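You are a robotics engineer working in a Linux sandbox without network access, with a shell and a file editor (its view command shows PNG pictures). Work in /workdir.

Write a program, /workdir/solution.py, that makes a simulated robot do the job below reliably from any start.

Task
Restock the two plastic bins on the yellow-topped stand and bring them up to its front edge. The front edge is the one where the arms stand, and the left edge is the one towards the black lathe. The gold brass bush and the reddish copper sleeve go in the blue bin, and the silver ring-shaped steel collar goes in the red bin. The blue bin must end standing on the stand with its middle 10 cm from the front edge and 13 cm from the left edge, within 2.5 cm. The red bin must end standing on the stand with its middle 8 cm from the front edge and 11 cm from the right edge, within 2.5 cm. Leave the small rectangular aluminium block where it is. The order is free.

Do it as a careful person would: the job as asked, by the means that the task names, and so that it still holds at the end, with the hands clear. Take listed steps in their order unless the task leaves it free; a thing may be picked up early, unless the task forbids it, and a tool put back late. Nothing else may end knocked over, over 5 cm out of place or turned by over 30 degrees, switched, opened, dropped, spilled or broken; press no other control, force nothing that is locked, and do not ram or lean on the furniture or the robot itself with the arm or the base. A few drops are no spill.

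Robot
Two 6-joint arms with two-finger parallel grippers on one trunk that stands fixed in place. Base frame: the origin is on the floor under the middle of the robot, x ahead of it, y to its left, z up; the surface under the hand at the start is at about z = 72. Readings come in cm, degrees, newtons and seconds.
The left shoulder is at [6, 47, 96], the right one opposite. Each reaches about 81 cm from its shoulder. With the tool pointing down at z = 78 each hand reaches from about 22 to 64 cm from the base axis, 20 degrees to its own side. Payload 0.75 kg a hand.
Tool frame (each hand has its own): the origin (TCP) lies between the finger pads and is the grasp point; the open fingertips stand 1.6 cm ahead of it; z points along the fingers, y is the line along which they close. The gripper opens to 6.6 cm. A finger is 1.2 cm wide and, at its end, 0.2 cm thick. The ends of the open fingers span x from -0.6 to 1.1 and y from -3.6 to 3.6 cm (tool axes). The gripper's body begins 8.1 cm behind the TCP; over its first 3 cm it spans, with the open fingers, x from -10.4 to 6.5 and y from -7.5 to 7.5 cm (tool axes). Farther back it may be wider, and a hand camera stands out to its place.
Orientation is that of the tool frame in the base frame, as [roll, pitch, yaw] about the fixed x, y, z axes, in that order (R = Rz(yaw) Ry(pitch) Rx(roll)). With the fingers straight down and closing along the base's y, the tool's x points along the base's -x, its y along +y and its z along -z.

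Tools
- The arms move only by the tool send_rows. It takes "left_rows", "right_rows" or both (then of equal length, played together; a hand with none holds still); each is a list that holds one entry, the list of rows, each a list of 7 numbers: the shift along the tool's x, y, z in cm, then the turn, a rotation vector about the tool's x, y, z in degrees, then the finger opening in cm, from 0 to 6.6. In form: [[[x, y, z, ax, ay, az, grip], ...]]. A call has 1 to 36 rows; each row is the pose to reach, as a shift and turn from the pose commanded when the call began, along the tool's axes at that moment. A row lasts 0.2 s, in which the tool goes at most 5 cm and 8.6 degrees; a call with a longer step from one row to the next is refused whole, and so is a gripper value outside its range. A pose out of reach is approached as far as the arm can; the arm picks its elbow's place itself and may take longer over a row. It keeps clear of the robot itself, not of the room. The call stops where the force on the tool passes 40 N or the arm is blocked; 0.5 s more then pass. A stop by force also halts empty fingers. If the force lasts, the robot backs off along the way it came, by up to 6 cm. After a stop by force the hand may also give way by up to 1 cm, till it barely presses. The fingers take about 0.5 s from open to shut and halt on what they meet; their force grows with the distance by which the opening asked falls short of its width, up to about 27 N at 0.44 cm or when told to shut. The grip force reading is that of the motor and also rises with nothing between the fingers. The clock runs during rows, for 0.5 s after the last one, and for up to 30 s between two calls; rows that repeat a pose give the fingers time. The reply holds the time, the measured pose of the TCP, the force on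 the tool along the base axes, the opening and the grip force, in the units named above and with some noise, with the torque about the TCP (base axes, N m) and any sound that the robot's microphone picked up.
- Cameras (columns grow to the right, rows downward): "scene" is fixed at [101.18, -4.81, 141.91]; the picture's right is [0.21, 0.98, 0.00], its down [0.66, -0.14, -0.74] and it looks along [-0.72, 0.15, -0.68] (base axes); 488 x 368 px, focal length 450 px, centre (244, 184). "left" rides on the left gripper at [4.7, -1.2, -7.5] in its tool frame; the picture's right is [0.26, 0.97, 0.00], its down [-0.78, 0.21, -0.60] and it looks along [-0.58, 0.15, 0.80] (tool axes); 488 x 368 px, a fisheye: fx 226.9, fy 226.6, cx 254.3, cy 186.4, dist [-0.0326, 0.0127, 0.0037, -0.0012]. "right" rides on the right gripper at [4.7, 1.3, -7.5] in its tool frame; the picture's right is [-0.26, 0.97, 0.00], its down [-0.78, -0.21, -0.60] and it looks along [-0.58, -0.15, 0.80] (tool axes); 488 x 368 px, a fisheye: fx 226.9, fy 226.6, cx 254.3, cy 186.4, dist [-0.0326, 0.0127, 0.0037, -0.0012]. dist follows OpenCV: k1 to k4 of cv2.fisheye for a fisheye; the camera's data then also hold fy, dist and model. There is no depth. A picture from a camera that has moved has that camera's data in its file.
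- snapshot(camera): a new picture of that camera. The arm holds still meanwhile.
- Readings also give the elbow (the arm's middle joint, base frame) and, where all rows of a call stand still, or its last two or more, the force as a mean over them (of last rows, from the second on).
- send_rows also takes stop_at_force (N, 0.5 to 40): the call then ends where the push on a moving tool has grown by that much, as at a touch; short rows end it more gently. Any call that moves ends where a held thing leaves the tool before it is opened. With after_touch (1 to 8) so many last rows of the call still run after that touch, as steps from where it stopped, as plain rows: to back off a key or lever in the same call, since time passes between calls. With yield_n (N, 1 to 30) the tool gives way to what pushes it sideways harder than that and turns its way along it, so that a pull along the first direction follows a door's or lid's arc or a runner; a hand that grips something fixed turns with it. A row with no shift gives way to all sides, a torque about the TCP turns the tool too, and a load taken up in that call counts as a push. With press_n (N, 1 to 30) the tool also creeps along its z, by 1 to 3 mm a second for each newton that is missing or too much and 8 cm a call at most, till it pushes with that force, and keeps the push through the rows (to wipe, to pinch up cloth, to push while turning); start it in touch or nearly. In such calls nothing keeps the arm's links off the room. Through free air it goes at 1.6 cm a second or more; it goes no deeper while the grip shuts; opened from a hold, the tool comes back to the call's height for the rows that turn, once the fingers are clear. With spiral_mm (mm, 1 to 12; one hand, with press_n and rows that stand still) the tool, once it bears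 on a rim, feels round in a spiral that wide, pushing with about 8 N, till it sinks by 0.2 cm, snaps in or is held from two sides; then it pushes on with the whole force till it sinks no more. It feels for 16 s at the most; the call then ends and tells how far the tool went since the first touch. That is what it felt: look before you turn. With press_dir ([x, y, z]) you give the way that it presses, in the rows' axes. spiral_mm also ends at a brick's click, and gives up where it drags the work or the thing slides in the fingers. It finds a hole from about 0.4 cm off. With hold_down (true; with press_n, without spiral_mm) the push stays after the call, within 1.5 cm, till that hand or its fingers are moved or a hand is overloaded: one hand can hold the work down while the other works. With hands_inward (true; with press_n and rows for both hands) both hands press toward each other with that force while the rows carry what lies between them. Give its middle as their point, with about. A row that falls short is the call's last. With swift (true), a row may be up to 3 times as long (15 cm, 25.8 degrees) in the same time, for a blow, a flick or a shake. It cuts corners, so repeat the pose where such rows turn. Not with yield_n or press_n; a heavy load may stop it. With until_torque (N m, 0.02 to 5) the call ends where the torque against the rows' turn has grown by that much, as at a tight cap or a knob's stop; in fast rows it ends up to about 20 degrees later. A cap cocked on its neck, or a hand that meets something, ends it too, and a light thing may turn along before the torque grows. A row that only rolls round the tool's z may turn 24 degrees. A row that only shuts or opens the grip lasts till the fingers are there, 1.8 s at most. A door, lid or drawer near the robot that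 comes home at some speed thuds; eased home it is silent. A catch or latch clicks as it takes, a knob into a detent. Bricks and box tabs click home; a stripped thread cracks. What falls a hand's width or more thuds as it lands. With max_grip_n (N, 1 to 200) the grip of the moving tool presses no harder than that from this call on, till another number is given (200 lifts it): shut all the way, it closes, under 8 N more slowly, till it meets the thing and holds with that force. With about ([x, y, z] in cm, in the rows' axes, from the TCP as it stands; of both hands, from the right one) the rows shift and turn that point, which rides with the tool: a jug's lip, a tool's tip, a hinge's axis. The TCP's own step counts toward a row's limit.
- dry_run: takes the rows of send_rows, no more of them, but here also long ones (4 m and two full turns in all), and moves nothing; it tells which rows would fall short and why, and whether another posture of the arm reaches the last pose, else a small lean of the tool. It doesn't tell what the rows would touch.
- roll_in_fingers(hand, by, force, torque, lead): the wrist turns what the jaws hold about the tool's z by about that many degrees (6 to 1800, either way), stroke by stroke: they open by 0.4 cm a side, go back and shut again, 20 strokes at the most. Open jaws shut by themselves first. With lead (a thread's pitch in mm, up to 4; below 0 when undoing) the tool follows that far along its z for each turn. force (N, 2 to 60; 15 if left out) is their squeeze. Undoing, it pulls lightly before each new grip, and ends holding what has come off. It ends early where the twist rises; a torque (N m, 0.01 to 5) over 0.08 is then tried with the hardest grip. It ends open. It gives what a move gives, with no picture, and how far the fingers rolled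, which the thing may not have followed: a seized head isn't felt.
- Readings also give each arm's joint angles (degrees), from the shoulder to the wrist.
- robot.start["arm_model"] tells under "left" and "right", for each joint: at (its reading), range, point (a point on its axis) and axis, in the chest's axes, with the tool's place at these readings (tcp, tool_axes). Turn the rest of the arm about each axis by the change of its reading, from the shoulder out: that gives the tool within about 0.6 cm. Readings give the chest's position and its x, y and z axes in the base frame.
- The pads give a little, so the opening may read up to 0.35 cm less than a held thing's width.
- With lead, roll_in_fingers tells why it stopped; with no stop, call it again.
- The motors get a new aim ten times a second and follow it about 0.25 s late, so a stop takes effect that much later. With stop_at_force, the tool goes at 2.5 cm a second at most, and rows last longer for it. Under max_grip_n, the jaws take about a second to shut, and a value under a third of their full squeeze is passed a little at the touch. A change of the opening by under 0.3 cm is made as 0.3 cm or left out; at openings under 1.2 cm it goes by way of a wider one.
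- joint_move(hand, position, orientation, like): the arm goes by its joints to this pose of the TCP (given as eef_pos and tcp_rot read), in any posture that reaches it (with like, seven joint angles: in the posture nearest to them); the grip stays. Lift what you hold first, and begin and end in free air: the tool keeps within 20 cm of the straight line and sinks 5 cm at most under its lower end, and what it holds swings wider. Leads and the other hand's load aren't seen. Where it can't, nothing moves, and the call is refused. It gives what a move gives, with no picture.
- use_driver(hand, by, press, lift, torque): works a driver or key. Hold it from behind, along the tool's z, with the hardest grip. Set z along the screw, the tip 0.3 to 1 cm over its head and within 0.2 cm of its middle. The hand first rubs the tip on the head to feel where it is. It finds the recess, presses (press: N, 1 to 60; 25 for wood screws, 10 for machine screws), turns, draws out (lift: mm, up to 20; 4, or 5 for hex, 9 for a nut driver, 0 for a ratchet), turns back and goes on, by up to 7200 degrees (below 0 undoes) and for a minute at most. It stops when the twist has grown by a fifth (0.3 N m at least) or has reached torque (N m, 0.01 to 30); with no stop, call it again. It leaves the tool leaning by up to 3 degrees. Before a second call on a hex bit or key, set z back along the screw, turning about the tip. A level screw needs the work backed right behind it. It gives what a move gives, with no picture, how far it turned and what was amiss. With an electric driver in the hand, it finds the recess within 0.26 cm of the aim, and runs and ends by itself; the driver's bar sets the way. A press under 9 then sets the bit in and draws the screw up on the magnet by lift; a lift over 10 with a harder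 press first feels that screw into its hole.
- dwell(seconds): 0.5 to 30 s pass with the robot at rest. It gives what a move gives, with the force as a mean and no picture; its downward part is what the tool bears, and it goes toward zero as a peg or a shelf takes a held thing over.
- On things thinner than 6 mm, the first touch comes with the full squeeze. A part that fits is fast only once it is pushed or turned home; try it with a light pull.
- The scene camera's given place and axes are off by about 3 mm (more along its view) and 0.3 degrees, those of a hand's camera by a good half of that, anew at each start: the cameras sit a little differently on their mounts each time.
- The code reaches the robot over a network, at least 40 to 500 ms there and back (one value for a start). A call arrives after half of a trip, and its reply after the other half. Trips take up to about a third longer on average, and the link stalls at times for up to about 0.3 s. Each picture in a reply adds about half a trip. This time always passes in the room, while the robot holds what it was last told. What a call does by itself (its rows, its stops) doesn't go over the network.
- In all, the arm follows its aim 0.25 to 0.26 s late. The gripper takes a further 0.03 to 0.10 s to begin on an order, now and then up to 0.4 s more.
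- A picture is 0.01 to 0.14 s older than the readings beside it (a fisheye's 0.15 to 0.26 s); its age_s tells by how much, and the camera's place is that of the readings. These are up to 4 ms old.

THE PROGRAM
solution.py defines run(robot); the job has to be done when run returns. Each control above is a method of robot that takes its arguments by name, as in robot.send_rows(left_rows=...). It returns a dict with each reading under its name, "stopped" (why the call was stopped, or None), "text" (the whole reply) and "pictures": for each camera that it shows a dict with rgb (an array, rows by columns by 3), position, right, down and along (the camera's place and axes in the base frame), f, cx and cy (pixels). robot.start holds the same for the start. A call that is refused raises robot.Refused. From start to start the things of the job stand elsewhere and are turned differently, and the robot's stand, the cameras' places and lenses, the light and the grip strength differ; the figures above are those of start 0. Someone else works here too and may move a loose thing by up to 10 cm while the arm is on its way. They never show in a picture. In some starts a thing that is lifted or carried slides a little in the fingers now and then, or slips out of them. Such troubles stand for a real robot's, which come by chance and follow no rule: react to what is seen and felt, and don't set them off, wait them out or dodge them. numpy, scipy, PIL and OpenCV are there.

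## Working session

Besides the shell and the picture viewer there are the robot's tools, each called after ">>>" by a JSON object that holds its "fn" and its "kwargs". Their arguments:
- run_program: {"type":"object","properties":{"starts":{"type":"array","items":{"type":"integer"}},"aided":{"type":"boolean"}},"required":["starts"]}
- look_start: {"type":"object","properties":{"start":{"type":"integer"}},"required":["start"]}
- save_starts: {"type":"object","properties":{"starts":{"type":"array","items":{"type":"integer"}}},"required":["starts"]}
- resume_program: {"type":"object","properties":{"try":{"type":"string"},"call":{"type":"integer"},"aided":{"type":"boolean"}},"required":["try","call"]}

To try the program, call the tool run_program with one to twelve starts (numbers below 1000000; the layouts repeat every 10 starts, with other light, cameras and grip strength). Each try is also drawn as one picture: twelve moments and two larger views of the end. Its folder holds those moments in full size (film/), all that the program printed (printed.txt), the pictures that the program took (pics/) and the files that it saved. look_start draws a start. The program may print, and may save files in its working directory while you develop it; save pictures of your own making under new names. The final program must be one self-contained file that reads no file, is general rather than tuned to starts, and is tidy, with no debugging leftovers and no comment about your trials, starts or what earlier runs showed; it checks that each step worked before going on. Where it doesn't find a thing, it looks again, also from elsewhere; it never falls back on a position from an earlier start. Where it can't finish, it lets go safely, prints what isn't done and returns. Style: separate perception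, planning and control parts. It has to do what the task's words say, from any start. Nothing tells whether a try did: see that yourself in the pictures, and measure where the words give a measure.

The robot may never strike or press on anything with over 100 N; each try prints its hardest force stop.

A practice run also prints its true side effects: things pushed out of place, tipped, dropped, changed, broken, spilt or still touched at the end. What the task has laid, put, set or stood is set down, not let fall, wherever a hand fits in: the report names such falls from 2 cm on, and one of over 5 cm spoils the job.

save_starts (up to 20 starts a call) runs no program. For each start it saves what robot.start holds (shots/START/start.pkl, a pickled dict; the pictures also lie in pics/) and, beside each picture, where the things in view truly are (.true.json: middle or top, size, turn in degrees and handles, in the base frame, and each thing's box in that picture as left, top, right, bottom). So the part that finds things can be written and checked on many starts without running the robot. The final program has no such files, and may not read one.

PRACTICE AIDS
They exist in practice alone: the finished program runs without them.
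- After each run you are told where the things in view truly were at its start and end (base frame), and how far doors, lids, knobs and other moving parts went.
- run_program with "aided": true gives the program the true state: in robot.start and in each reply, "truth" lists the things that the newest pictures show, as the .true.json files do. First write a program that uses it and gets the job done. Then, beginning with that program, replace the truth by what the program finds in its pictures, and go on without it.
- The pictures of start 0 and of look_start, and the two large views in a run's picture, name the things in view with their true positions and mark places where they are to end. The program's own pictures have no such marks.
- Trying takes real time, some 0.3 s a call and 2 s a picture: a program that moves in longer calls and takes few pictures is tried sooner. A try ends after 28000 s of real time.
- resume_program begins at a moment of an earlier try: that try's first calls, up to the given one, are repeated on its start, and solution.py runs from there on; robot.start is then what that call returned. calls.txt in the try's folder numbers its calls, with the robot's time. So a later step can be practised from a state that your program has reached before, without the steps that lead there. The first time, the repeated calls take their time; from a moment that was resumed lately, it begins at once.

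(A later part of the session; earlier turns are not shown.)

```bash
cd /workdir; cat src/a_model.py; sed -n 1,330p src/b_perception.py
```

```text
"""Restock the two bins on the yellow stand and bring them up to its front edge.

The program looks, plans one step, carries it out and looks again, until the
pictures show the job done. Lengths are in cm and angles in radians, in the
base frame, unless a name says otherwise.
"""
from contextlib import suppress
from dataclasses import dataclass, field, replace
from functools import lru_cache
from itertools import combinations, product
from operator import itemgetter

import cv2
import numpy as np
from scipy import ndimage
from scipy.sparse.csgraph import dijkstra
from scipy.spatial import ConvexHull
from scipy.spatial.distance import cdist
from scipy.spatial.transform import Rotation

# =============================================================================
# Shapes of the things and of the robot
# =============================================================================

DEG = np.pi / 180
UP = np.array([0.0, 0.0, 1.0])

TOP = 72.0                                  # height of the stand's top
STAND_SIZE = (40.0, 50.0, 2.2)
BIN_SIZES = {"blue": (16.0, 20.0, 8.0), "red": (12.0, 16.0, 7.0)}
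WALL = 0.4                                  # thickness of a bin's walls and floor
BLOCK_SIZE = (3.8, 4.8, 2.0)
PART_SIZES = {                              # radius, radius of the bore, length
    "brass bush": (1.2, 0.62, 2.4),
    "copper sleeve": (1.1, 0.82, 3.2),
    "steel collar": (1.8, 0.68, 1.8),
}
CHAMFER = 0.025
HOMES = {"brass bush": "blue", "copper sleeve": "blue", "steel collar": "red"}
GOALS = {                                   # from the front edge, side (+1 is left), from that side
    "blue": (10.0, +1, 13.0),
    "red": (8.0, -1, 11.0),
}

SIDES = {"left": +1, "right": -1}
SHOULDERS = {hand: np.array([6.0, 47.0 * side, 96.0]) for hand, side in SIDES.items()}
UPPER_ARM, FOREARM, HAND_LENGTH = 30.6, 30.0, 20.0
FULL_OPENING = 6.6
TIP = 1.65                                  # the fingertips, along the tool's z
PAD_MIDDLE = 0.3                            # the fingers' centre line, along the tool's x


def wrap(angle, period=2 * np.pi):
    return (angle + period / 2) % period - period / 2


def heading(yaw):
    return np.stack([np.cos(yaw), np.sin(yaw), np.zeros(np.shape(yaw))], axis=-1)


def about_z(yaw):
    return np.column_stack([heading(yaw), heading(yaw + np.pi / 2), UP])


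def unit(vectors):
    return vectors / (np.linalg.norm(vectors, axis=-1, keepdims=True) + 1e-12)


def grid(xs, ys, z=0.0):
    """Points on a level plane, indexed [x, y]."""
    x, y = np.meshgrid(xs, ys, indexing="ij")
    return np.stack([x, y, np.full(x.shape, z)], axis=-1)


def span(half, step):
    """Values from about -half to half, zero among them."""
    count = int(half / step + 1e-6)
    return np.arange(-count, count + 1) * step


@dataclass(frozen=True, eq=False)
class Frame:
    """A rigid pose: an origin, and axes as columns."""
    origin: np.ndarray = field(default_factory=lambda: np.zeros(3))
    axes: np.ndarray = field(default_factory=lambda: np.eye(3))

    def to_world(self, points):
        return np.asarray(points) @ self.axes.T + self.origin

    def to_local(self, points):
        return (np.asarray(points) - self.origin) @ self.axes

    def __matmul__(self, other):
        return Frame(self.to_world(other.origin), self.axes @ other.axes)

    def inverse(self):
        return Frame(-self.origin @ self.axes, self.axes.T)

    def nudged(self, change):
        """Shifted by change[:3] and turned in place by the rotation vector change[3:]."""
        turn = Rotation.from_rotvec(change[3:]).as_matrix()
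        return Frame(self.origin + change[:3], turn @ self.axes)

    def change_to(self, other):
        turn = Rotation.from_matrix(other.axes @ self.axes.T).as_rotvec()
        return np.concatenate([other.origin - self.origin, turn])


@dataclass(frozen=True, eq=False)
class Box:
    """An upright box; foot is the middle of its underside."""
    name: str
    size: tuple
    foot: np.ndarray
    yaw: float = 0.0

    @property
    def half(self):
        return np.array(self.size) / 2

    @property
    def top(self):
        return self.foot[2] + self.size[2]

    @property
    def frame(self):
        return Frame(self.foot + UP * self.size[2] / 2, about_z(self.yaw))

    def gap(self, points):
        """Level distance from the footprint, negative inside it."""
        out = np.abs(self.frame.to_local(points)[..., :2]) - self.half[:2]
        return np.linalg.norm(np.maximum(out, 0), axis=-1) + np.minimum(out.max(axis=-1), 0)

    def walls_hide(self, eye, points):
        """Whether the line of sight to each point passes through a side of the box."""
        start = self.frame.to_local(eye)
        ray = self.frame.to_local(points) - start + 1e-9
        hidden = np.zeros(ray.shape[:-1], bool)
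        for half in (self.half[:2], self.half[:2] - WALL):
            low, high = (-half - start[:2]) / ray[..., :2], (half - start[:2]) / ray[..., :2]
            enter, leave = np.minimum(low, high).max(axis=-1), np.maximum(low, high).min(axis=-1)
            for t in (enter, leave):
                below_rim = start[2] + t * ray[..., 2] < self.half[2]
                hidden |= (enter < leave) & (t > 0) & (t < 1) & below_rim
        return hidden

    def outline(self, eye, step, silhouette_only=False):
        """Points on the edges that show from eye, with tangents and outward directions."""
        frame, half, basis = self.frame, self.half, np.eye(3)
        local_eye = frame.to_local(eye)
        rows = []
        for along, sign_a, sign_b in product(range(3), (-1, 1), (-1, 1)):
            a, b = (along + 1) % 3, (along + 2) % 3
            faces = int(sign_a * local_eye[a] > half[a]) + int(sign_b * local_eye[b] > half[b])
            if faces == 1 or (faces == 2 and not silhouette_only):
                out = sign_a * basis[a] + sign_b * basis[b]
                rows += [(out * half + t * basis[along], basis[along], out)
                         for t in span(half[along] - 0.3, step)]
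        points, tangents, outward = np.array(rows).reshape(-1, 3, 3).transpose(1, 0, 2)
        return frame.to_world(points), tangents @ frame.axes.T, outward @ frame.axes.T


@dataclass(frozen=True, eq=False)
class Part:
    """A short tube, on end or lying along yaw; foot is the point under its middle."""
    name: str
    foot: np.ndarray
    yaw: float = 0.0
    lying: bool = False

    @property
    def radius(self):
        return PART_SIZES[self.name][0]

    @property
    def length(self):
        return PART_SIZES[self.name][2]

    @property
    def top(self):
        return self.foot[2] + (2 * self.radius if self.lying else self.length)

    @property
    def frame(self):
        """At the middle, with z along the bore."""
        axes = about_z(self.yaw)
        middle = self.foot + UP * (self.top - self.foot[2]) / 2
        return Frame(middle, axes[:, [1, 2, 0]] if self.lying else axes)

    def gap(self, points):
        """Level distance from the footprint, negative inside it."""
        if self.lying:
            return Box(self.name, (self.length, 2 * self.radius, 0), self.foot, self.yaw).gap(points)
        return np.linalg.norm((points - self.foot)[..., :2], axis=-1) - self.radius

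    def outline(self, eye, step):
        """Points on the rims and flanks that show from eye, with tangents and outward directions."""
        radius, bore, length = self.radius - CHAMFER, PART_SIZES[self.name][1], self.length
        frame = self.frame
        local_eye = frame.to_local(eye)
        facing = np.arctan2(local_eye[1], local_eye[0])
        graze = np.arccos(min(1.0, radius / (np.hypot(*local_eye[:2]) + 1e-9)))
        rows = []
        for end, ring in product((-1, 1), (radius, bore)):
            angles = np.linspace(-np.pi, np.pi, int(2 * np.pi * ring / step), endpoint=False)
            if end * local_eye[2] < length / 2:
                angles = angles[(np.abs(angles) < graze) & (ring == radius)]
            out = heading(facing + angles)
            rows.append([ring * out + UP * end * length / 2, heading(facing + angles + np.pi / 2), out])
        for angle in (facing - graze, facing + graze) if graze > 0 else ():
            flank = radius * heading(angle) + UP * span(length / 2 - 0.2, step)[:, None]
            rows.append(np.broadcast_arrays(flank, UP, heading(angle)))
        points, tangents, outward = np.concatenate(rows, axis=1)
        return frame.to_world(points), tangents @ frame.axes.T, outward @ frame.axes.T


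PLATFORM = Box("platform", (45.0, 120.0, 6.0), np.array([-5.0, 0.0, 77.4]))   # the arms stand on it


@dataclass
class World:
    """Where the things were last seen."""
    stand: Box = None
    block: Box = None
    bins: dict = field(default_factory=dict)
    parts: dict = field(default_factory=dict)

    def bin_at(self, point):
        return next((name for name, box in self.bins.items() if box.gap(point) < 0), None)

    def put_bin(self, box):
        """Notes a bin's new place; what is in it comes along."""
        before = self.bins.get(box.name, box)
        box = replace(box, yaw=before.yaw + wrap(box.yaw - before.yaw, np.pi))
        for name, part in self.parts.items():
            if before.gap(part.foot) < 0:
                self.parts[name] = replace(part, foot=(box.frame @ before.frame.inverse()).to_world(part.foot))
        self.bins[box.name] = box

    def missing(self):
        names = [name for name in (*BIN_SIZES, *PART_SIZES) if name not in {**self.bins, **self.parts}]
        return names + ["block"] * (self.block is None)

    def is_stocked(self, name):
        return name in self.parts and self.bin_at(self.parts[name].foot) == HOMES[name]

    def loose_parts(self):
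        return [name for name in self.parts if not self.is_stocked(name)]

    def goal(self, colour):
        from_front, side, from_side = GOALS[colour]
        half = self.stand.half
        return self.stand.frame.to_world([from_front - half[0], side * (half[1] - from_side), half[2]])

    def miss(self, colour):
        return np.linalg.norm((self.bins[colour].foot - self.goal(colour))[:2])


def block_of_points(xs, ys, zs):
    return np.array(list(product(xs, ys, zs)), float)


@lru_cache
def gripper_pieces(opening):
    """The gripper as convex sets of points in the tool frame: finger slices, rail and cameras."""
    levels = (TIP, 0.5, -1.0, -2.3, -3.6, -5.0, -6.2, -7.2, -8.1)
    pieces = []
    for side in (-1, 1):
        slices = []
        for z in levels:
            across = np.array([-1.0, 0.0, 1.0])
            pad = across * np.interp(z, (-5.2, TIP), (2.7, 0.5))
            back = across * np.interp(z, (-5.2, -3.6, TIP), (2.7, 1.8, 0.5))
            thickness = np.interp(z, (-4.5, TIP), (2.3, 0.2))
            slices.append(np.vstack([
                block_of_points(PAD_MIDDLE + pad, [side * opening / 2], [z]),
                block_of_points(PAD_MIDDLE + back, [side * (opening / 2 + thickness)], [z])]))
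        pieces += [np.vstack(pair) for pair in zip(slices, slices[1:])]
    pieces += [block_of_points((-2.5, 0.3, 3.1), (y - 1.5, y + 1.5), (-8.1, -11)) for y in span(6, 3)]
    pieces.append(block_of_points((-10.4, -7.5, -4.5), (-2.4, 2.4), (-8.1, -13.5)))
    pieces.append(block_of_points((4.3, 6.5), (-2.2, 2.2), (-7.2, -9.5)))
    return pieces


# =============================================================================
# Perception
# =============================================================================

FISHEYE_RADIUS = 240                        # px; outside this circle the picture is black
SCENE_DOUBT = np.array([0.4] * 3 + [0.35 * DEG] * 3)
HAND_DOUBT = np.array([0.5] * 3 + [2.5 * DEG] * 3)
BOX_DOUBT = np.array([2.0, 2.0, 6 * DEG])
COLOUR_LEVEL = 0.5                          # a colour map passes this on its own thing
TINTS = {"blue": (-0.7, -0.3, 1.0), "red": (1.0, -1.0, 0.0), "stand": (0.0, 1.0, -1.0)}
FAINT_EDGE = 0.15
TURN_HANDICAP = 0.03                        # a shape that may be turned fits that much better by chance
PLAIN_VIEW = 0.5                            # share of an outline that has to show
FOUND, FOUND_AGAIN = 0.23, 0.13             # least scores of a small thing
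EDGE_SEARCHES = ((0.13, 1.5), (0.08, 1.0), (0.05, 0.6), (0.03, 0.3), (0.02, 0.1), (0.02, 0.1))


def camera_frame(picture):
    u, _, vt = np.linalg.svd(np.column_stack([picture["right"], picture["down"], picture["along"]]))
    return Frame(np.array(picture["position"], float), u @ vt)


def colour_cast(picture):
    """The tint of the greys in a picture."""
    rgb = cv2.GaussianBlur(np.asarray(picture["rgb"], np.float32), (0, 0), 1.0)
    low, high = rgb.min(axis=-1), rgb.max(axis=-1)
    greys = rgb[(low > 25) & (high < 230) & (low > 0.68 * high)]
    if len(greys) < 500:
        return np.ones(3, np.float32)
    return np.median(greys / greys.mean(axis=-1, keepdims=True), axis=0)


def sample(image, pixels):
    """Bilinear samples of an image at (column, row) positions; zero outside it."""
    flat = (pixels.reshape(-1, 2) - 0.5).astype(np.float32)
    sheet = np.zeros((len(flat) // 512 + 1, 512, 2), np.float32)
    sheet.reshape(-1, 2)[:len(flat)] = np.clip(flat, -10, 5000)
    values = cv2.remap(image, sheet, None, cv2.INTER_LINEAR).reshape(-1, *image.shape[2:])
    return values[:len(flat)].reshape(pixels.shape[:-1] + image.shape[2:])


class View:
    """One picture, with its camera, colour maps, edges, and the pixels that the robot leaves open."""

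    def __init__(self, picture, frame, cast, robot_pieces):
        self.frame = frame
        self.focal = np.array([picture["f"], picture.get("fy", picture["f"])])
        self.centre = np.array([picture["cx"], picture["cy"]])
        self.fisheye = picture["dist"] if picture.get("model") == "fisheye" else None
        self.doubt = SCENE_DOUBT if self.fisheye is None else HAND_DOUBT
        self.rgb = (np.asarray(picture["rgb"]) / cast).astype(np.float32)
        r, g, b = cv2.split(np.sqrt(self.rgb + 10))
        self.tones = cv2.merge([(r + g + b) / 3, 1.2 * (r - g), 1.2 * ((r + g) / 2 - b)])
        self.open = self._open_pixels(robot_pieces)
        self.maps = self._colour_maps()
        self.evidence = {name: self._evidence(name) for name in self.maps}
        self._edges = {}

    def _open_pixels(self, robot_pieces):
        mask = np.full(self.rgb.shape[:2], self.fisheye is None, np.uint8)
        cv2.circle(mask, tuple(int(c) for c in self.centre), FISHEYE_RADIUS, 1, -1)
        for piece in robot_pieces:
            ahead = piece[self.frame.to_local(piece)[:, 2] > 0.2]
            if len(ahead) > 2:
                cv2.fillConvexPoly(mask, cv2.convexHull(self.project(ahead).astype(np.int32)), 0)
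        return cv2.erode(mask, np.ones((7, 7), np.uint8), borderValue=0).astype(np.float32)

    def _colour_maps(self):
        r, g, b = cv2.split(cv2.GaussianBlur(self.rgb, (0, 0), 0.7))
        maps = {"blue": (b - np.maximum(r, g)) / (b + 20) / 0.22,
                "red": (r - np.maximum(g, b) - np.abs(g - b)) / (r + 20) / 0.5,
                "stand": (np.minimum(r, g) - b) / (np.maximum(r, g) + 150) / 0.14}
        return {name: np.clip(level, 0, 1) for name, level in maps.items()}

    def _evidence(self, name):
        """Per pixel: +1 where the picture has the colour, -1 where not, 0 where it can't tell."""
        known = self.open.copy()
        for other in BIN_SIZES.keys() - {name}:
            known *= self.maps[other] < COLOUR_LEVEL
        return known * np.clip(4 * (self.maps[name] - 0.4), -1, 1)

    def project(self, points):
        local = self.frame.to_local(points)
        if self.fisheye is None:
            return local[..., :2] / np.maximum(local[..., 2:], 0.1) * self.focal + self.centre
        off_axis = np.hypot(local[..., 0], local[..., 1]) + 1e-9
        angle = np.arctan2(off_axis, local[..., 2])
        bent = angle * np.polyval([*self.fisheye[::-1], 1.0], angle ** 2)
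        return local[..., :2] * (bent / off_axis)[..., None] * self.focal + self.centre

    def scale(self, points):
        """Pixels per cm at these points."""
        return self.focal[0] / np.linalg.norm(points - self.frame.origin, axis=-1)

    def normals(self, points, tangents, outward):
        """Unit normals of an outline in the picture, pointing outward."""
        pixels = self.project(points)
        normals = unit(self.project(points + 0.01 * tangents) - pixels)[:, ::-1] * [1, -1]
        away = self.project(points + 0.01 * outward) - pixels
        return normals * np.where(np.sum(normals * away, axis=-1) < 0, -1, 1)[:, None]

    def sees(self, points, bins):
        seen = sample(self.open, self.project(points)) > 0.99
        for box in bins:
            seen &= ~box.walls_hide(self.frame.origin, points)
        return seen

    def edges(self, blur):
        """Per pixel, the edge's clearness from 0 to 1 as a vector at twice its normal's angle."""
        if blur not in self._edges:
            image = cv2.GaussianBlur(self.tones, (0, 0), blur)
            gx = cv2.Scharr(image, -1, 1, 0, scale=blur / 32)
            gy = cv2.Scharr(image, -1, 0, 1, scale=blur / 32)
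            energy = (gx * gx + gy * gy).sum(axis=-1) + 1e-9
            doubled = np.dstack([(gx * gx - gy * gy).sum(axis=-1), (2 * gx * gy).sum(axis=-1)])
            width = 2 * int(1.3 * blur + 0.5) + 1
            crest = cv2.dilate(energy, cv2.getStructuringElement(cv2.MORPH_ELLIPSE, (width, width)))
            self._edges[blur] = doubled / (crest + FAINT_EDGE ** 2)[..., None]
        return self._edges[blur]


# ---- The stand and the bins -------------------------------------------------

def footprints(views, name, size, foot_z, yaws):
    """For each yaw, the place of a box whose footprint the named colour fills best in all views."""
    step = 0.5
    cells = grid(np.arange(5, 90, step), np.arange(-55, 55, step), foot_z)
    evidence = np.zeros(cells.shape[:2], np.float32)
    for view in views:
        layers = sample(view.evidence[name], view.project([cells + UP * share * size[2] for share in (0.1, 0.5, 0.9)]))
        evidence += np.where(layers.min(axis=0) < 0, layers.min(axis=0), layers.mean(axis=0))
    reach = span(np.hypot(*size[:2]) / 2 + 1, step)
    for yaw in yaws:
        inside = np.clip(0.5 - Box(name, size, np.zeros(3), yaw).gap(grid(reach, reach)) / step, 0, 1)
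        fill = cv2.filter2D(evidence, -1, inside / inside.sum(), borderType=cv2.BORDER_CONSTANT)
        if fill.max() > 0.1:
            yield Box(name, size, cells.reshape(-1, 3)[fill.argmax()], yaw)


def explained(views, box):
    """The share of its colour in each picture that a box covers, less what it covers wrongly, summed."""
    total = 0.0
    for view in views:
        points = box.outline(view.frame.origin, 1.0)[0]
        points = points[view.frame.to_local(points)[:, 2] > 0]
        if len(points) > 2:
            evidence, covered = view.evidence[box.name], np.zeros_like(view.open)
            cv2.fillConvexPoly(covered, cv2.convexHull(view.project(points).astype(np.int32)), 1.0)
            total += max(np.sum(evidence * covered) / (np.sum(evidence > 0) + 2000), -1.0)
    return total


def locate_box(views, name, size, foot_z, yaws, expected=None):
    """Coarse pose of a coloured box, or None; the expected pose holds unless another is clearly better."""
    boxes = [*footprints(views, name, size, foot_z, yaws), *filter(None, [expected])]
    return max(boxes, key=lambda box: explained(views, box) + 0.15 * (box is expected), default=None)


def colour_ends(view, name, lines):
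    """How clearly the named colour ends at each place along lines of pixels."""
    usable = sample(view.open, lines) > 0.99
    for colour in BIN_SIZES if name == "stand" else ():
        usable &= sample(view.maps[colour], lines) < COLOUR_LEVEL
    kernel = np.array([1, 2, 3, 2, 0, -2, -3, -2, -1]) / 8
    drop = ndimage.correlate1d(sample(view.maps[name], lines), kernel)
    steepness = ndimage.correlate1d(sample(view.rgb, lines) @ TINTS[name], kernel)
    crest = np.maximum(steepness, 0) / (ndimage.maximum_filter1d(np.abs(steepness), 13) + 1)
    usable = (drop > 0) & ndimage.minimum_filter1d(usable, 11, mode="constant")
    return usable * crest * ndimage.maximum_filter1d(drop, 5)


def match_silhouette(view, box, bins, angle, distance):
    """Searches across a box's silhouette, as far as angle and distance say, for its colour's end.

    Returns the matched points in the box's frame, their normals, the pixels found and the search's pitch.
    """
    others = [other for other in bins if other.name != box.name]
    points, tangents, outward = box.outline(view.frame.origin, max(box.size) / 30, silhouette_only=True)
    pixels, normals = view.project(points), view.normals(points, tangents, outward)
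    pitch = (angle * view.focal[0] + distance * view.scale(points)) / 20
    across = np.arange(-24, 25)
    ends = colour_ends(view, box.name, pixels[:, None] + normals[:, None] * np.outer(pitch, across)[..., None])
    peak = np.clip((ends * (1 - 0.4 * (across / 20) ** 2)).argmax(axis=1), 1, len(across) - 2)
    before, at, after = (ends[np.arange(len(peak)), peak + k] for k in (-1, 0, 1))
    offset = across[peak] + np.clip((after - before) / (4 * at - 2 * before - 2 * after + 1e-6), -1, 1)
    good = view.sees(points, others) & (np.minimum(before, after) > 0.13)
    found = pixels + normals * (pitch * offset)[:, None]
    return box.frame.to_local(points[good]), normals[good], found[good], pitch[good]


def align(views, boxes, movable):
    """Fits the views' cameras (in place) and the movable boxes to the silhouettes; returns the boxes."""
    boxes = dict(boxes)
    cameras, origins = [view.frame for view in views], {name: boxes[name] for name in movable}
    doubt = np.concatenate([view.doubt for view in views] + [BOX_DOUBT] * len(movable))
    slots = {name: 6 * len(views) + 3 * k + np.arange(3) for k, name in enumerate(movable)}

    def apply(change):
        for k, view in enumerate(views):
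            view.frame = cameras[k].nudged(change[6 * k:6 * k + 6])
        for name, box in origins.items():
            dx, dy, turn = change[slots[name]]
            boxes[name] = replace(box, foot=box.foot + [dx, dy, 0], yaw=box.yaw + turn)

    def misfit(change, matches):
        apply(change)
        return np.concatenate([
            np.sum((view.project(boxes[name].frame.to_world(local)) - found) * normals, axis=1) / pitch
            for view, name, (local, normals, found, pitch) in matches])

    change = np.zeros(len(doubt))
    for angle, distance in EDGE_SEARCHES:
        bins = [box for name, box in boxes.items() if name in BIN_SIZES]
        matches = [(view, name, match_silhouette(view, box, bins, angle, distance))
                   for view in views for name, box in boxes.items()]
        residual = misfit(change, matches)
        slopes = np.column_stack([(misfit(change + 0.01 * probe, matches) - residual) / 0.01
                                  for probe in np.diag(doubt)])
        update = np.zeros(len(doubt))
        for width in (12, 6, 3, 2, 2):
            weights = 0.05 / (1 + ((residual + slopes @ update) / width) ** 2) ** 2
            update = -np.linalg.solve(slopes.T * weights @ slopes + np.eye(len(doubt)),
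                                      slopes.T * weights @ residual + change / doubt)
        change += update * doubt
        apply(change)
    return boxes


def find_stand(views):
    stand = locate_box(views, "stand", STAND_SIZE, TOP - STAND_SIZE[2], span(20 * DEG, 4 * DEG))
    if stand is None:
        return None
    boxes = {"stand": stand, **locate_bins(views, {})}
    return align(views, boxes, list(boxes))["stand"]


def locate_bins(views, expected):
    found = {colour: locate_box(views, colour, size, TOP, span(90 * DEG, 6 * DEG), expected.get(colour))
             for colour, size in BIN_SIZES.items()}
    return {colour: box for colour, box in found.items() if box is not None}


def share_in_view(view, box, bins):
    points = box.outline(view.frame.origin, 1.0, silhouette_only=True)[0]
    return view.sees(points, [other for other in bins if other is not box]).sum() / max(len(points), 1)


def find_bins(views, world):
    """The bins; one that is mostly hidden stays where it was. The views' cameras are trued on the way."""
    bins = locate_bins(views, world.bins)
    movable = [colour for colour, box in bins.items() if box is not world.bins.get(colour)
               or max(share_in_view(view, box, bins.values()) for view in views) > 0.4]
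    boxes = align(views, {"stand": world.stand, **bins}, movable)
    return {colour: boxes[colour] for colour in bins}


# ---- The parts and the block ------------------------------------------------

class OutlineJudge:
    """Tells how well a small thing's outline lies on the edges that one view shows."""

    def __init__(self, view, world):
        self.view, self.bins = view, list(world.bins.values())
        floors = [replace(box, size=(box.size[0] - 2 * WALL, box.size[1] - 2 * WALL, WALL))
                  for box in self.bins]
        self.free = view.open.copy()
        for box in [world.stand, *self.bins, *floors]:
            points = box.outline(view.frame.origin, 0.2)[0]
            points = points[view.sees(points + 0.3 * unit(view.frame.origin - points), self.bins)]
            for pixel, scale in zip(view.project(points).astype(int), view.scale(points)):
                cv2.circle(self.free, pixel.tolist(), int(2 + 0.15 * scale), 0, -1)

    def edges_near(self, point):
        scale = self.view.scale(point)
        return self.view.edges(0.7 if scale < 9 else 1.1 if scale < 16 else 1.7)

    def shows(self, points):
        return self.view.sees(points, self.bins) & (sample(self.free, self.view.project(points)) > 0.5)

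    def unrest(self, cells, spread):
        """How much edges of all directions gather round each cell, and how well it is seen."""
        shown = self.shows(cells).astype(np.float32)
        below = np.append(self.view.frame.origin[:2], TOP)
        edges = sample(self.edges_near(below), self.view.project(cells)) * shown[..., None]
        strength = cv2.GaussianBlur(np.linalg.norm(edges, axis=-1), (0, 0), spread)
        one_way = np.linalg.norm(cv2.GaussianBlur(edges, (0, 0), spread), axis=-1)
        return strength - one_way, cv2.GaussianBlur(shown, (0, 0), spread)

    def match(self, thing, shifts):
        """For each shift of the thing, the matched share of its outline; and the share in view."""
        view = self.view
        points, tangents, outward = thing.outline(view.frame.origin, 0.25)
        seen = view.sees(points, self.bins)
        if not seen.any():
            return np.zeros(shifts.shape[:-1]), np.zeros(shifts.shape[:-1])
        points = points[seen]
        nx, ny = view.normals(points, tangents[seen], outward[seen]).T
        pixels = view.project(points)
        slopes = np.array([view.project(points + 0.1 * axis) - pixels for axis in np.eye(3)]) / 0.1
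        moved = (pixels + np.tensordot(shifts, slopes, axes=1)).astype(np.float32)
        edges, free = sample(self.edges_near(thing.foot), moved), sample(self.free, moved)
        agreement = edges[..., 0] * (nx * nx - ny * ny) + edges[..., 1] * 2 * nx * ny
        return (agreement * free).sum(axis=-1) / len(seen), free.sum(axis=-1) / len(seen)

    def body(self, thing):
        """The share of a thing's image that is unlike its surroundings, and that share's colour."""
        view = self.view
        points = thing.outline(view.frame.origin, 0.25)[0]
        pixels, scale = view.project(points[view.sees(points, self.bins)]), view.scale(thing.foot)
        sides = ConvexHull(pixels, qhull_options="QJ").equations
        cells = pixels.mean(axis=0) + scale * grid(span(4, 0.2), span(4, 0.2))[..., :2]
        cells = cells[sample(view.open, cells) > 0.99]
        outside = (cells @ sides[:, :2].T + sides[:, 2]).max(axis=1) / scale
        inner, around = cells[outside < -0.1], cells[(outside > 0.35) & (outside < 0.9)]
        if min(len(inner), len(around)) < 10:
            return np.zeros(4)
        unlike = np.percentile(cdist(sample(view.tones, inner), sample(view.tones, around)), 10, axis=1)
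        weights = np.clip(unlike - 0.5, 0, 1) / len(inner)
        return np.append(weights.sum(), weights @ sample(view.rgb, inner))


def settle(judges, thing, reach, step, rise=0.0):
    """Shifts a thing, by reach sideways and rise upward at most, to its best match; returns (score, thing)."""
    shifts = np.stack([grid(span(reach, step), span(reach, step), z) for z in span(rise, step)])
    matched, seen, heaviest = 0.0, 0.0, 0.0
    for judge in judges:
        weight = judge.view.scale(thing.foot)
        match, share = judge.match(thing, shifts)
```

```bash
cd /workdir; sed -n 330,410p src/b_perception.py; cat src/d_control.py
```

```text
        match, share = judge.match(thing, shifts)
        matched, seen, heaviest = matched + weight * match, seen + weight * share, max(heaviest, weight)
    scores = matched / (seen + 0.25 * heaviest)
    best = np.unravel_index(scores.argmax(), scores.shape)
    return scores[best], replace(thing, foot=thing.foot + shifts[best])


def credibility(judges, thing):
    """From 0 to 1: the thing is in plain view, stands out, and has the hue of its metal."""
    shares = [judge.match(thing, np.zeros(3))[1] for judge in judges]
    witnesses = [(share, judge) for share, judge in zip(shares, judges) if share > PLAIN_VIEW]
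    if not witnesses:
        return 0.0
    weights = [share * judge.view.scale(thing.foot) for share, judge in witnesses]
    unlike, r, g, b = np.average([judge.body(thing) for _, judge in witnesses], axis=0, weights=weights)
    other_metal = "brass bush" if r - g > 0.83 * (g - b) else "copper sleeve"
    return min(unlike / 0.8, 1.0) * (0.75 if thing.name == other_metal else 1.0)


def postures(name, foot):
    """The ways in which the named small thing can rest at foot, each as a list of its turns."""
    yaws = np.arange(8) * np.pi / 8
    if name == "block":
        return [[Box(name, BLOCK_SIZE, foot, yaw) for yaw in yaws]]
    return [[Part(name, foot)], [Part(name, foot, yaw, lying=True) for yaw in yaws]]


def best_fit(judges, guesses, reach):
    """The best pose within reach of some guesses, as (score, thing)."""
    _, thing = max((settle(judges, guess, reach, 0.2) for guess in guesses), key=itemgetter(0))
    turns = span(10 * DEG, 5 * DEG) if len(guesses) > 1 else [0.0]
    fits = [settle(judges, replace(thing, yaw=thing.yaw + turn), 0.3, 0.06) for turn in turns]
    score, thing = max(fits, key=itemgetter(0))
    return (score - TURN_HANDICAP * (len(turns) > 1)) * credibility(judges, thing), thing


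def resting_height(world, point):
    return TOP + (WALL if world.bin_at(point) else 0.0)


def likely_spots(judges, world):
    """Places on the stand and in the bins where something small seems to be."""
    step = 0.25
    half = world.stand.half
    cells = world.stand.frame.to_world(grid(span(half[0] + 2, step), span(half[1] + 2, step), half[2] + 2))
    unrest, shown = np.sum([judge.unrest(cells, 1.2 / step) for judge in judges], axis=0)
    unrest /= shown + 0.3
    peaks = (unrest == ndimage.maximum_filter(unrest, int(2.5 / step))) & (unrest > 0.02)
    spots = cells[peaks][np.argsort(-unrest[peaks])[:8]]
    return [np.append(spot[:2], resting_height(world, spot)) for spot in spots]


def can_rest(world, thing):
    return world.stand.gap(thing.foot) < 0 and all(abs(box.gap(thing.foot)) > 0.5 for box in world.bins.values())


def overlap(a, b):
    return a.gap(b.foot) + b.gap(a.foot) < np.linalg.norm(a.foot - b.foot) - 0.5


def find_small_things(views, world):
    """The parts and the block that the views show, by name."""
    judges = [OutlineJudge(view, world) for view in views]
    spots = likely_spots(judges, world)
    choices = []
    for name in (*PART_SIZES, "block"):
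        fits = [best_fit(judges, guesses, 2.0) for spot in spots for guesses in postures(name, spot)]
        choices.append([(FOUND, None)] + [fit for fit in fits if fit[0] > FOUND and can_rest(world, fit[1])])
    for fits in sorted(product(*choices), key=lambda fits: -sum(score for score, _ in fits)):
        things = [thing for _, thing in fits if thing is not None]
        if not any(overlap(a, b) for a, b in combinations(things, 2)):
            return {thing.name: thing for thing in things}


def find_again(view, world, part, reach):
    """A part's pose from a close view, if it is still within reach of where it was; or None."""
    judges = [OutlineJudge(view, world)]
    foot = np.append(part.foot[:2], resting_height(world, part.foot))
    fits = [best_fit(judges, guesses, reach) for guesses in postures(part.name, foot)]
    score, found = max(fits, key=lambda fit: fit[0] + 0.06 * (fit[1].lying == part.lying))
    return settle(judges, found, 0.4, 0.08, rise=0.5)[1] if score > FOUND_AGAIN else None


# =============================================================================
# Control
# =============================================================================

TRAVEL_HEIGHT = TOP + 15.0                  # the empty hand clears everything here
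BRISK, STEADY, GENTLE = 4.0, 2.2, 1.2       # cm per row
ROW_SHIFT, ROW_TURN, ROWS_PER_CALL = 4.9, 8.4 * DEG, 36
FULL_STRETCH = 59.2
OFF_COURSE = 3.0                            # a move that ends farther off has met something


class Setback(Exception):
    """A step didn't go as planned."""


def poses_between(start, end, speed):
    turn = np.hypot(end.yaw - start.yaw, end.lean - start.lean)
    count = int(max(np.linalg.norm(end.point - start.point) / speed, turn / (7.5 * DEG))) + 1
    steps = np.linspace([*start.point, start.yaw, start.lean], [*end.point, end.yaw, end.lean], count + 1)
    return [Pose(step[:3], *step[3:]) for step in steps[1:]]


def frames_between(start, end):
    change = start.change_to(end)
    count = int(max(np.linalg.norm(change[:3]) / ROW_SHIFT, np.linalg.norm(change[3:]) / ROW_TURN)) + 1
    return [start.nudged(change * k / count) for k in range(1, count + 1)]


def swung(frame, pivot, turn):
    """A frame turned by a rotation vector about a pivot."""
    rotation = Rotation.from_rotvec(turn)
    return Frame(pivot + rotation.apply(frame.origin - pivot), rotation.as_matrix() @ frame.axes)


def wrist_of(frame):
    return frame.to_world([0, 0, -HAND_LENGTH])


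class Friction:
    """Leads an arm's aim by as much as its sticky joints will trail it."""

    def __init__(self, hand):
        self.shoulder = SHOULDERS[hand]
        self.backward = np.full(3, 0.5)     # per joint: 0 after its angle has grown, 1 after it has shrunk

    def joint_angles(self, frame):
        """The arm's heading, the upper arm's angle from upright, and the elbow's bend."""
        x, y, z = wrist_of(frame) - self.shoulder
        cosine = (x * x + y * y + z * z - UPPER_ARM ** 2 - FOREARM ** 2) / (2 * UPPER_ARM * FOREARM)
        bend = np.arccos(np.clip(cosine, -1, 1))
        return np.array([np.arctan2(y, x), np.arctan2(np.hypot(x, y), z) - bend / 2, bend])

    def lead(self, before, aim):
        """The command that brings the tool from the frame before to the frame aim."""
        angles = self.joint_angles(aim)
        self.backward = np.clip(self.backward - (angles - self.joint_angles(before)) / (0.4 * DEG), 0, 1)
        radius = np.linalg.norm((aim.origin - self.shoulder)[:2])
        swing, lift, bend = ([-0.15, 0.25, 0.0] + self.backward * [0.3, 0.043 * radius, 1.0]) * DEG
        hinge = heading(angles[0] + np.pi / 2)
        elbow = self.shoulder + UPPER_ARM * (np.sin(angles[1]) * heading(angles[0]) + np.cos(angles[1]) * UP)
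        aim = swung(aim, wrist_of(aim), hinge * (0.47 * bend - 0.15 * DEG))
        aim = swung(aim, elbow, -hinge * bend)
        return swung(aim, self.shoulder, -hinge * lift - UP * swing)


class Arm:
    """One arm with its gripper. Poses given to it are true ones: it makes up for the readings' bias."""

    def __init__(self, robot, hand, readings):
        self.robot, self.hand, self.readings = robot, hand, readings
        self.friction = Friction(hand)
        self.bias = np.zeros(6)             # from the tool as read to the tool as seen
        self.opening = FULL_OPENING
        self._start_from_readings()

    @property
    def as_read(self):
        turn = Rotation.from_euler("xyz", self.readings[f"{self.hand}_tcp_rot"], degrees=True)
        return Frame(np.array(self.readings[f"{self.hand}_eef_pos"], float), turn.as_matrix())

    @property
    def tool(self):
        return self.as_read.nudged(self.bias)

    @property
    def width(self):
        return self.readings[f"{self.hand}_gripper_width"]

    @property
    def is_holding(self):
        return self.opening == 0 and self.width > 0.12

    def pieces(self):
        """The gripper and the links as convex sets of points."""
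        tool = self.tool
        joints = [tool.to_world([0, 0, -14]), wrist_of(tool), self.readings[f"{self.hand}_elbow"], SHOULDERS[self.hand]]
        ball = 4.8 * unit(block_of_points(*[(-1, 0, 1)] * 3))
        links = [centre + ball for a, b in zip(joints, joints[1:]) for centre in np.linspace(a, b, 8)]
        return [tool.to_world(piece) for piece in gripper_pieces(self.width)] + links

    def _start_from_readings(self):
        """The robot's commanded pose is unknown at the start and after a stop; the readings stand in."""
        self.command = self.aim = self.as_read
        self.in_step = False
        across, along = self.tool.axes[:, 1], self.tool.axes[:, 2]
        arm_heading = self.friction.joint_angles(self.as_read)[0]
        yaw = arm_heading + wrap(np.arctan2(-across[0], across[1]) - arm_heading)
        self.pose = Pose(self.tool.origin, yaw, np.arcsin(along @ heading(yaw)))

    def _get_in_step(self):
        """A joint move to where the tool already is makes the commanded pose known."""
        orientation = Rotation.from_matrix(self.command.axes).as_euler("xyz", degrees=True)
        with suppress(self.robot.Refused):
            self.readings.update(self.robot.joint_move(
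                hand=self.hand, position=self.command.origin.tolist(), orientation=orientation.tolist(),
                like=self.readings[f"{self.hand}_joint angles"]))
            self.in_step = True

    def _aim_for(self, pose):
        """What the readings should be at a pose; at full stretch the hand leans outward."""
        aim = pose.frame.nudged(-self.bias)
        outward = wrist_of(aim) - SHOULDERS[self.hand]
        lean = max(np.linalg.norm(outward) - FULL_STRETCH, 0) / HAND_LENGTH
        return swung(aim, aim.origin, lean * unit(np.cross(aim.axes[:, 2], outward)))

    def _send(self, commands):
        for first in range(0, len(commands), ROWS_PER_CALL):
            batch = commands[first:first + ROWS_PER_CALL]
            steps = [Frame().change_to(self.command.inverse() @ frame) for frame in batch]
            rows = np.array([[*step[:3], *step[3:] / DEG, self.opening] for step in steps])
            try:
                self.readings.update(self.robot.send_rows(**{f"{self.hand}_rows": [rows.tolist()]}))
            except self.robot.Refused as refusal:
                raise Setback(f"a move of the {self.hand} arm was refused: {refusal}") from refusal
            self.command = batch[-1]
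            if self.readings["stopped"]:
                self._start_from_readings()
                raise Setback(f"the {self.hand} arm was stopped: {self.readings['stopped']}")

    def move(self, *waypoints, speed=GENTLE):
        """Goes through the waypoints in straight lines and comes to rest."""
        commands = [self.command]
        for waypoint in waypoints:
            for pose in poses_between(self.pose, waypoint, speed):
                before, self.aim = self.aim, self._aim_for(pose)
                commands += frames_between(commands[-1], self.friction.lead(before, self.aim))
            self.pose = waypoint
        self._send(commands[1:] + commands[-1:])
        if self.in_step and np.linalg.norm(self.as_read.origin - self.aim.origin) > OFF_COURSE:
            self._start_from_readings()
            raise Setback(f"the {self.hand} arm didn't get where it was sent")

    def rise(self):
        if self.pose.point[2] < TRAVEL_HEIGHT:
            self.move(self.pose.at_height(TRAVEL_HEIGHT), speed=STEADY)
        if not self.in_step:
            self._get_in_step()

    def travel(self, pose):
        """Goes to a pose, or to the place over it that is clear of everything."""
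        self.rise()
        pose = pose.at_height(max(pose.point[2], TRAVEL_HEIGHT))
        if np.abs(self.pose.frame.change_to(pose.frame)).max() > 0.01:
            self.move(pose, speed=BRISK)

    def open(self, opening):
        self.opening = min(opening, FULL_OPENING)
        self._send([self.command] * 2)

    def grip(self, *widths):
        """Shuts the fingers on a thing that has one of these widths, or one in between."""
        self.open(0.0)
        if not (self.is_holding and min(widths) - 0.6 < self.width < max(widths) + 0.6):
            raise Setback(f"the {self.hand} fingers got no proper hold")

    def check_hold(self):
        if not self.is_holding:
            raise Setback(f"the {self.hand} hand has lost its load")

    def let_go(self):
        if self.opening == 0:
            self.open(max(release_opening(self.width), WALL_OPENING))
        self.rise()


class Eyes:
    """Takes pictures and learns from them where the hands truly are."""

    def __init__(self, robot, arms):
        self.robot, self.arms = robot, arms
        pictures = robot.start["pictures"]
        self.casts = {camera: colour_cast(picture) for camera, picture in pictures.items()}
        self.mounts = {hand: arm.as_read.inverse() @ camera_frame(pictures[hand]) for hand, arm in arms.items()}

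    def look(self, *cameras):
        pieces = [piece for arm in self.arms.values() for piece in arm.pieces()]
        views = {}
        for camera in cameras:
            picture = self.robot.snapshot(camera=camera)["pictures"][camera]
            frame = self.arms[camera].tool @ self.mounts[camera] if camera in self.arms else camera_frame(picture)
            views[camera] = View(picture, frame, self.casts[camera], pieces)
        return views

    def true_hands(self, views):
        """Takes over the camera poses of views that have been aligned."""
        for hand in views.keys() & self.arms.keys():
            arm = self.arms[hand]
            arm.bias = arm.as_read.change_to(views[hand].frame @ self.mounts[hand].inverse())
```

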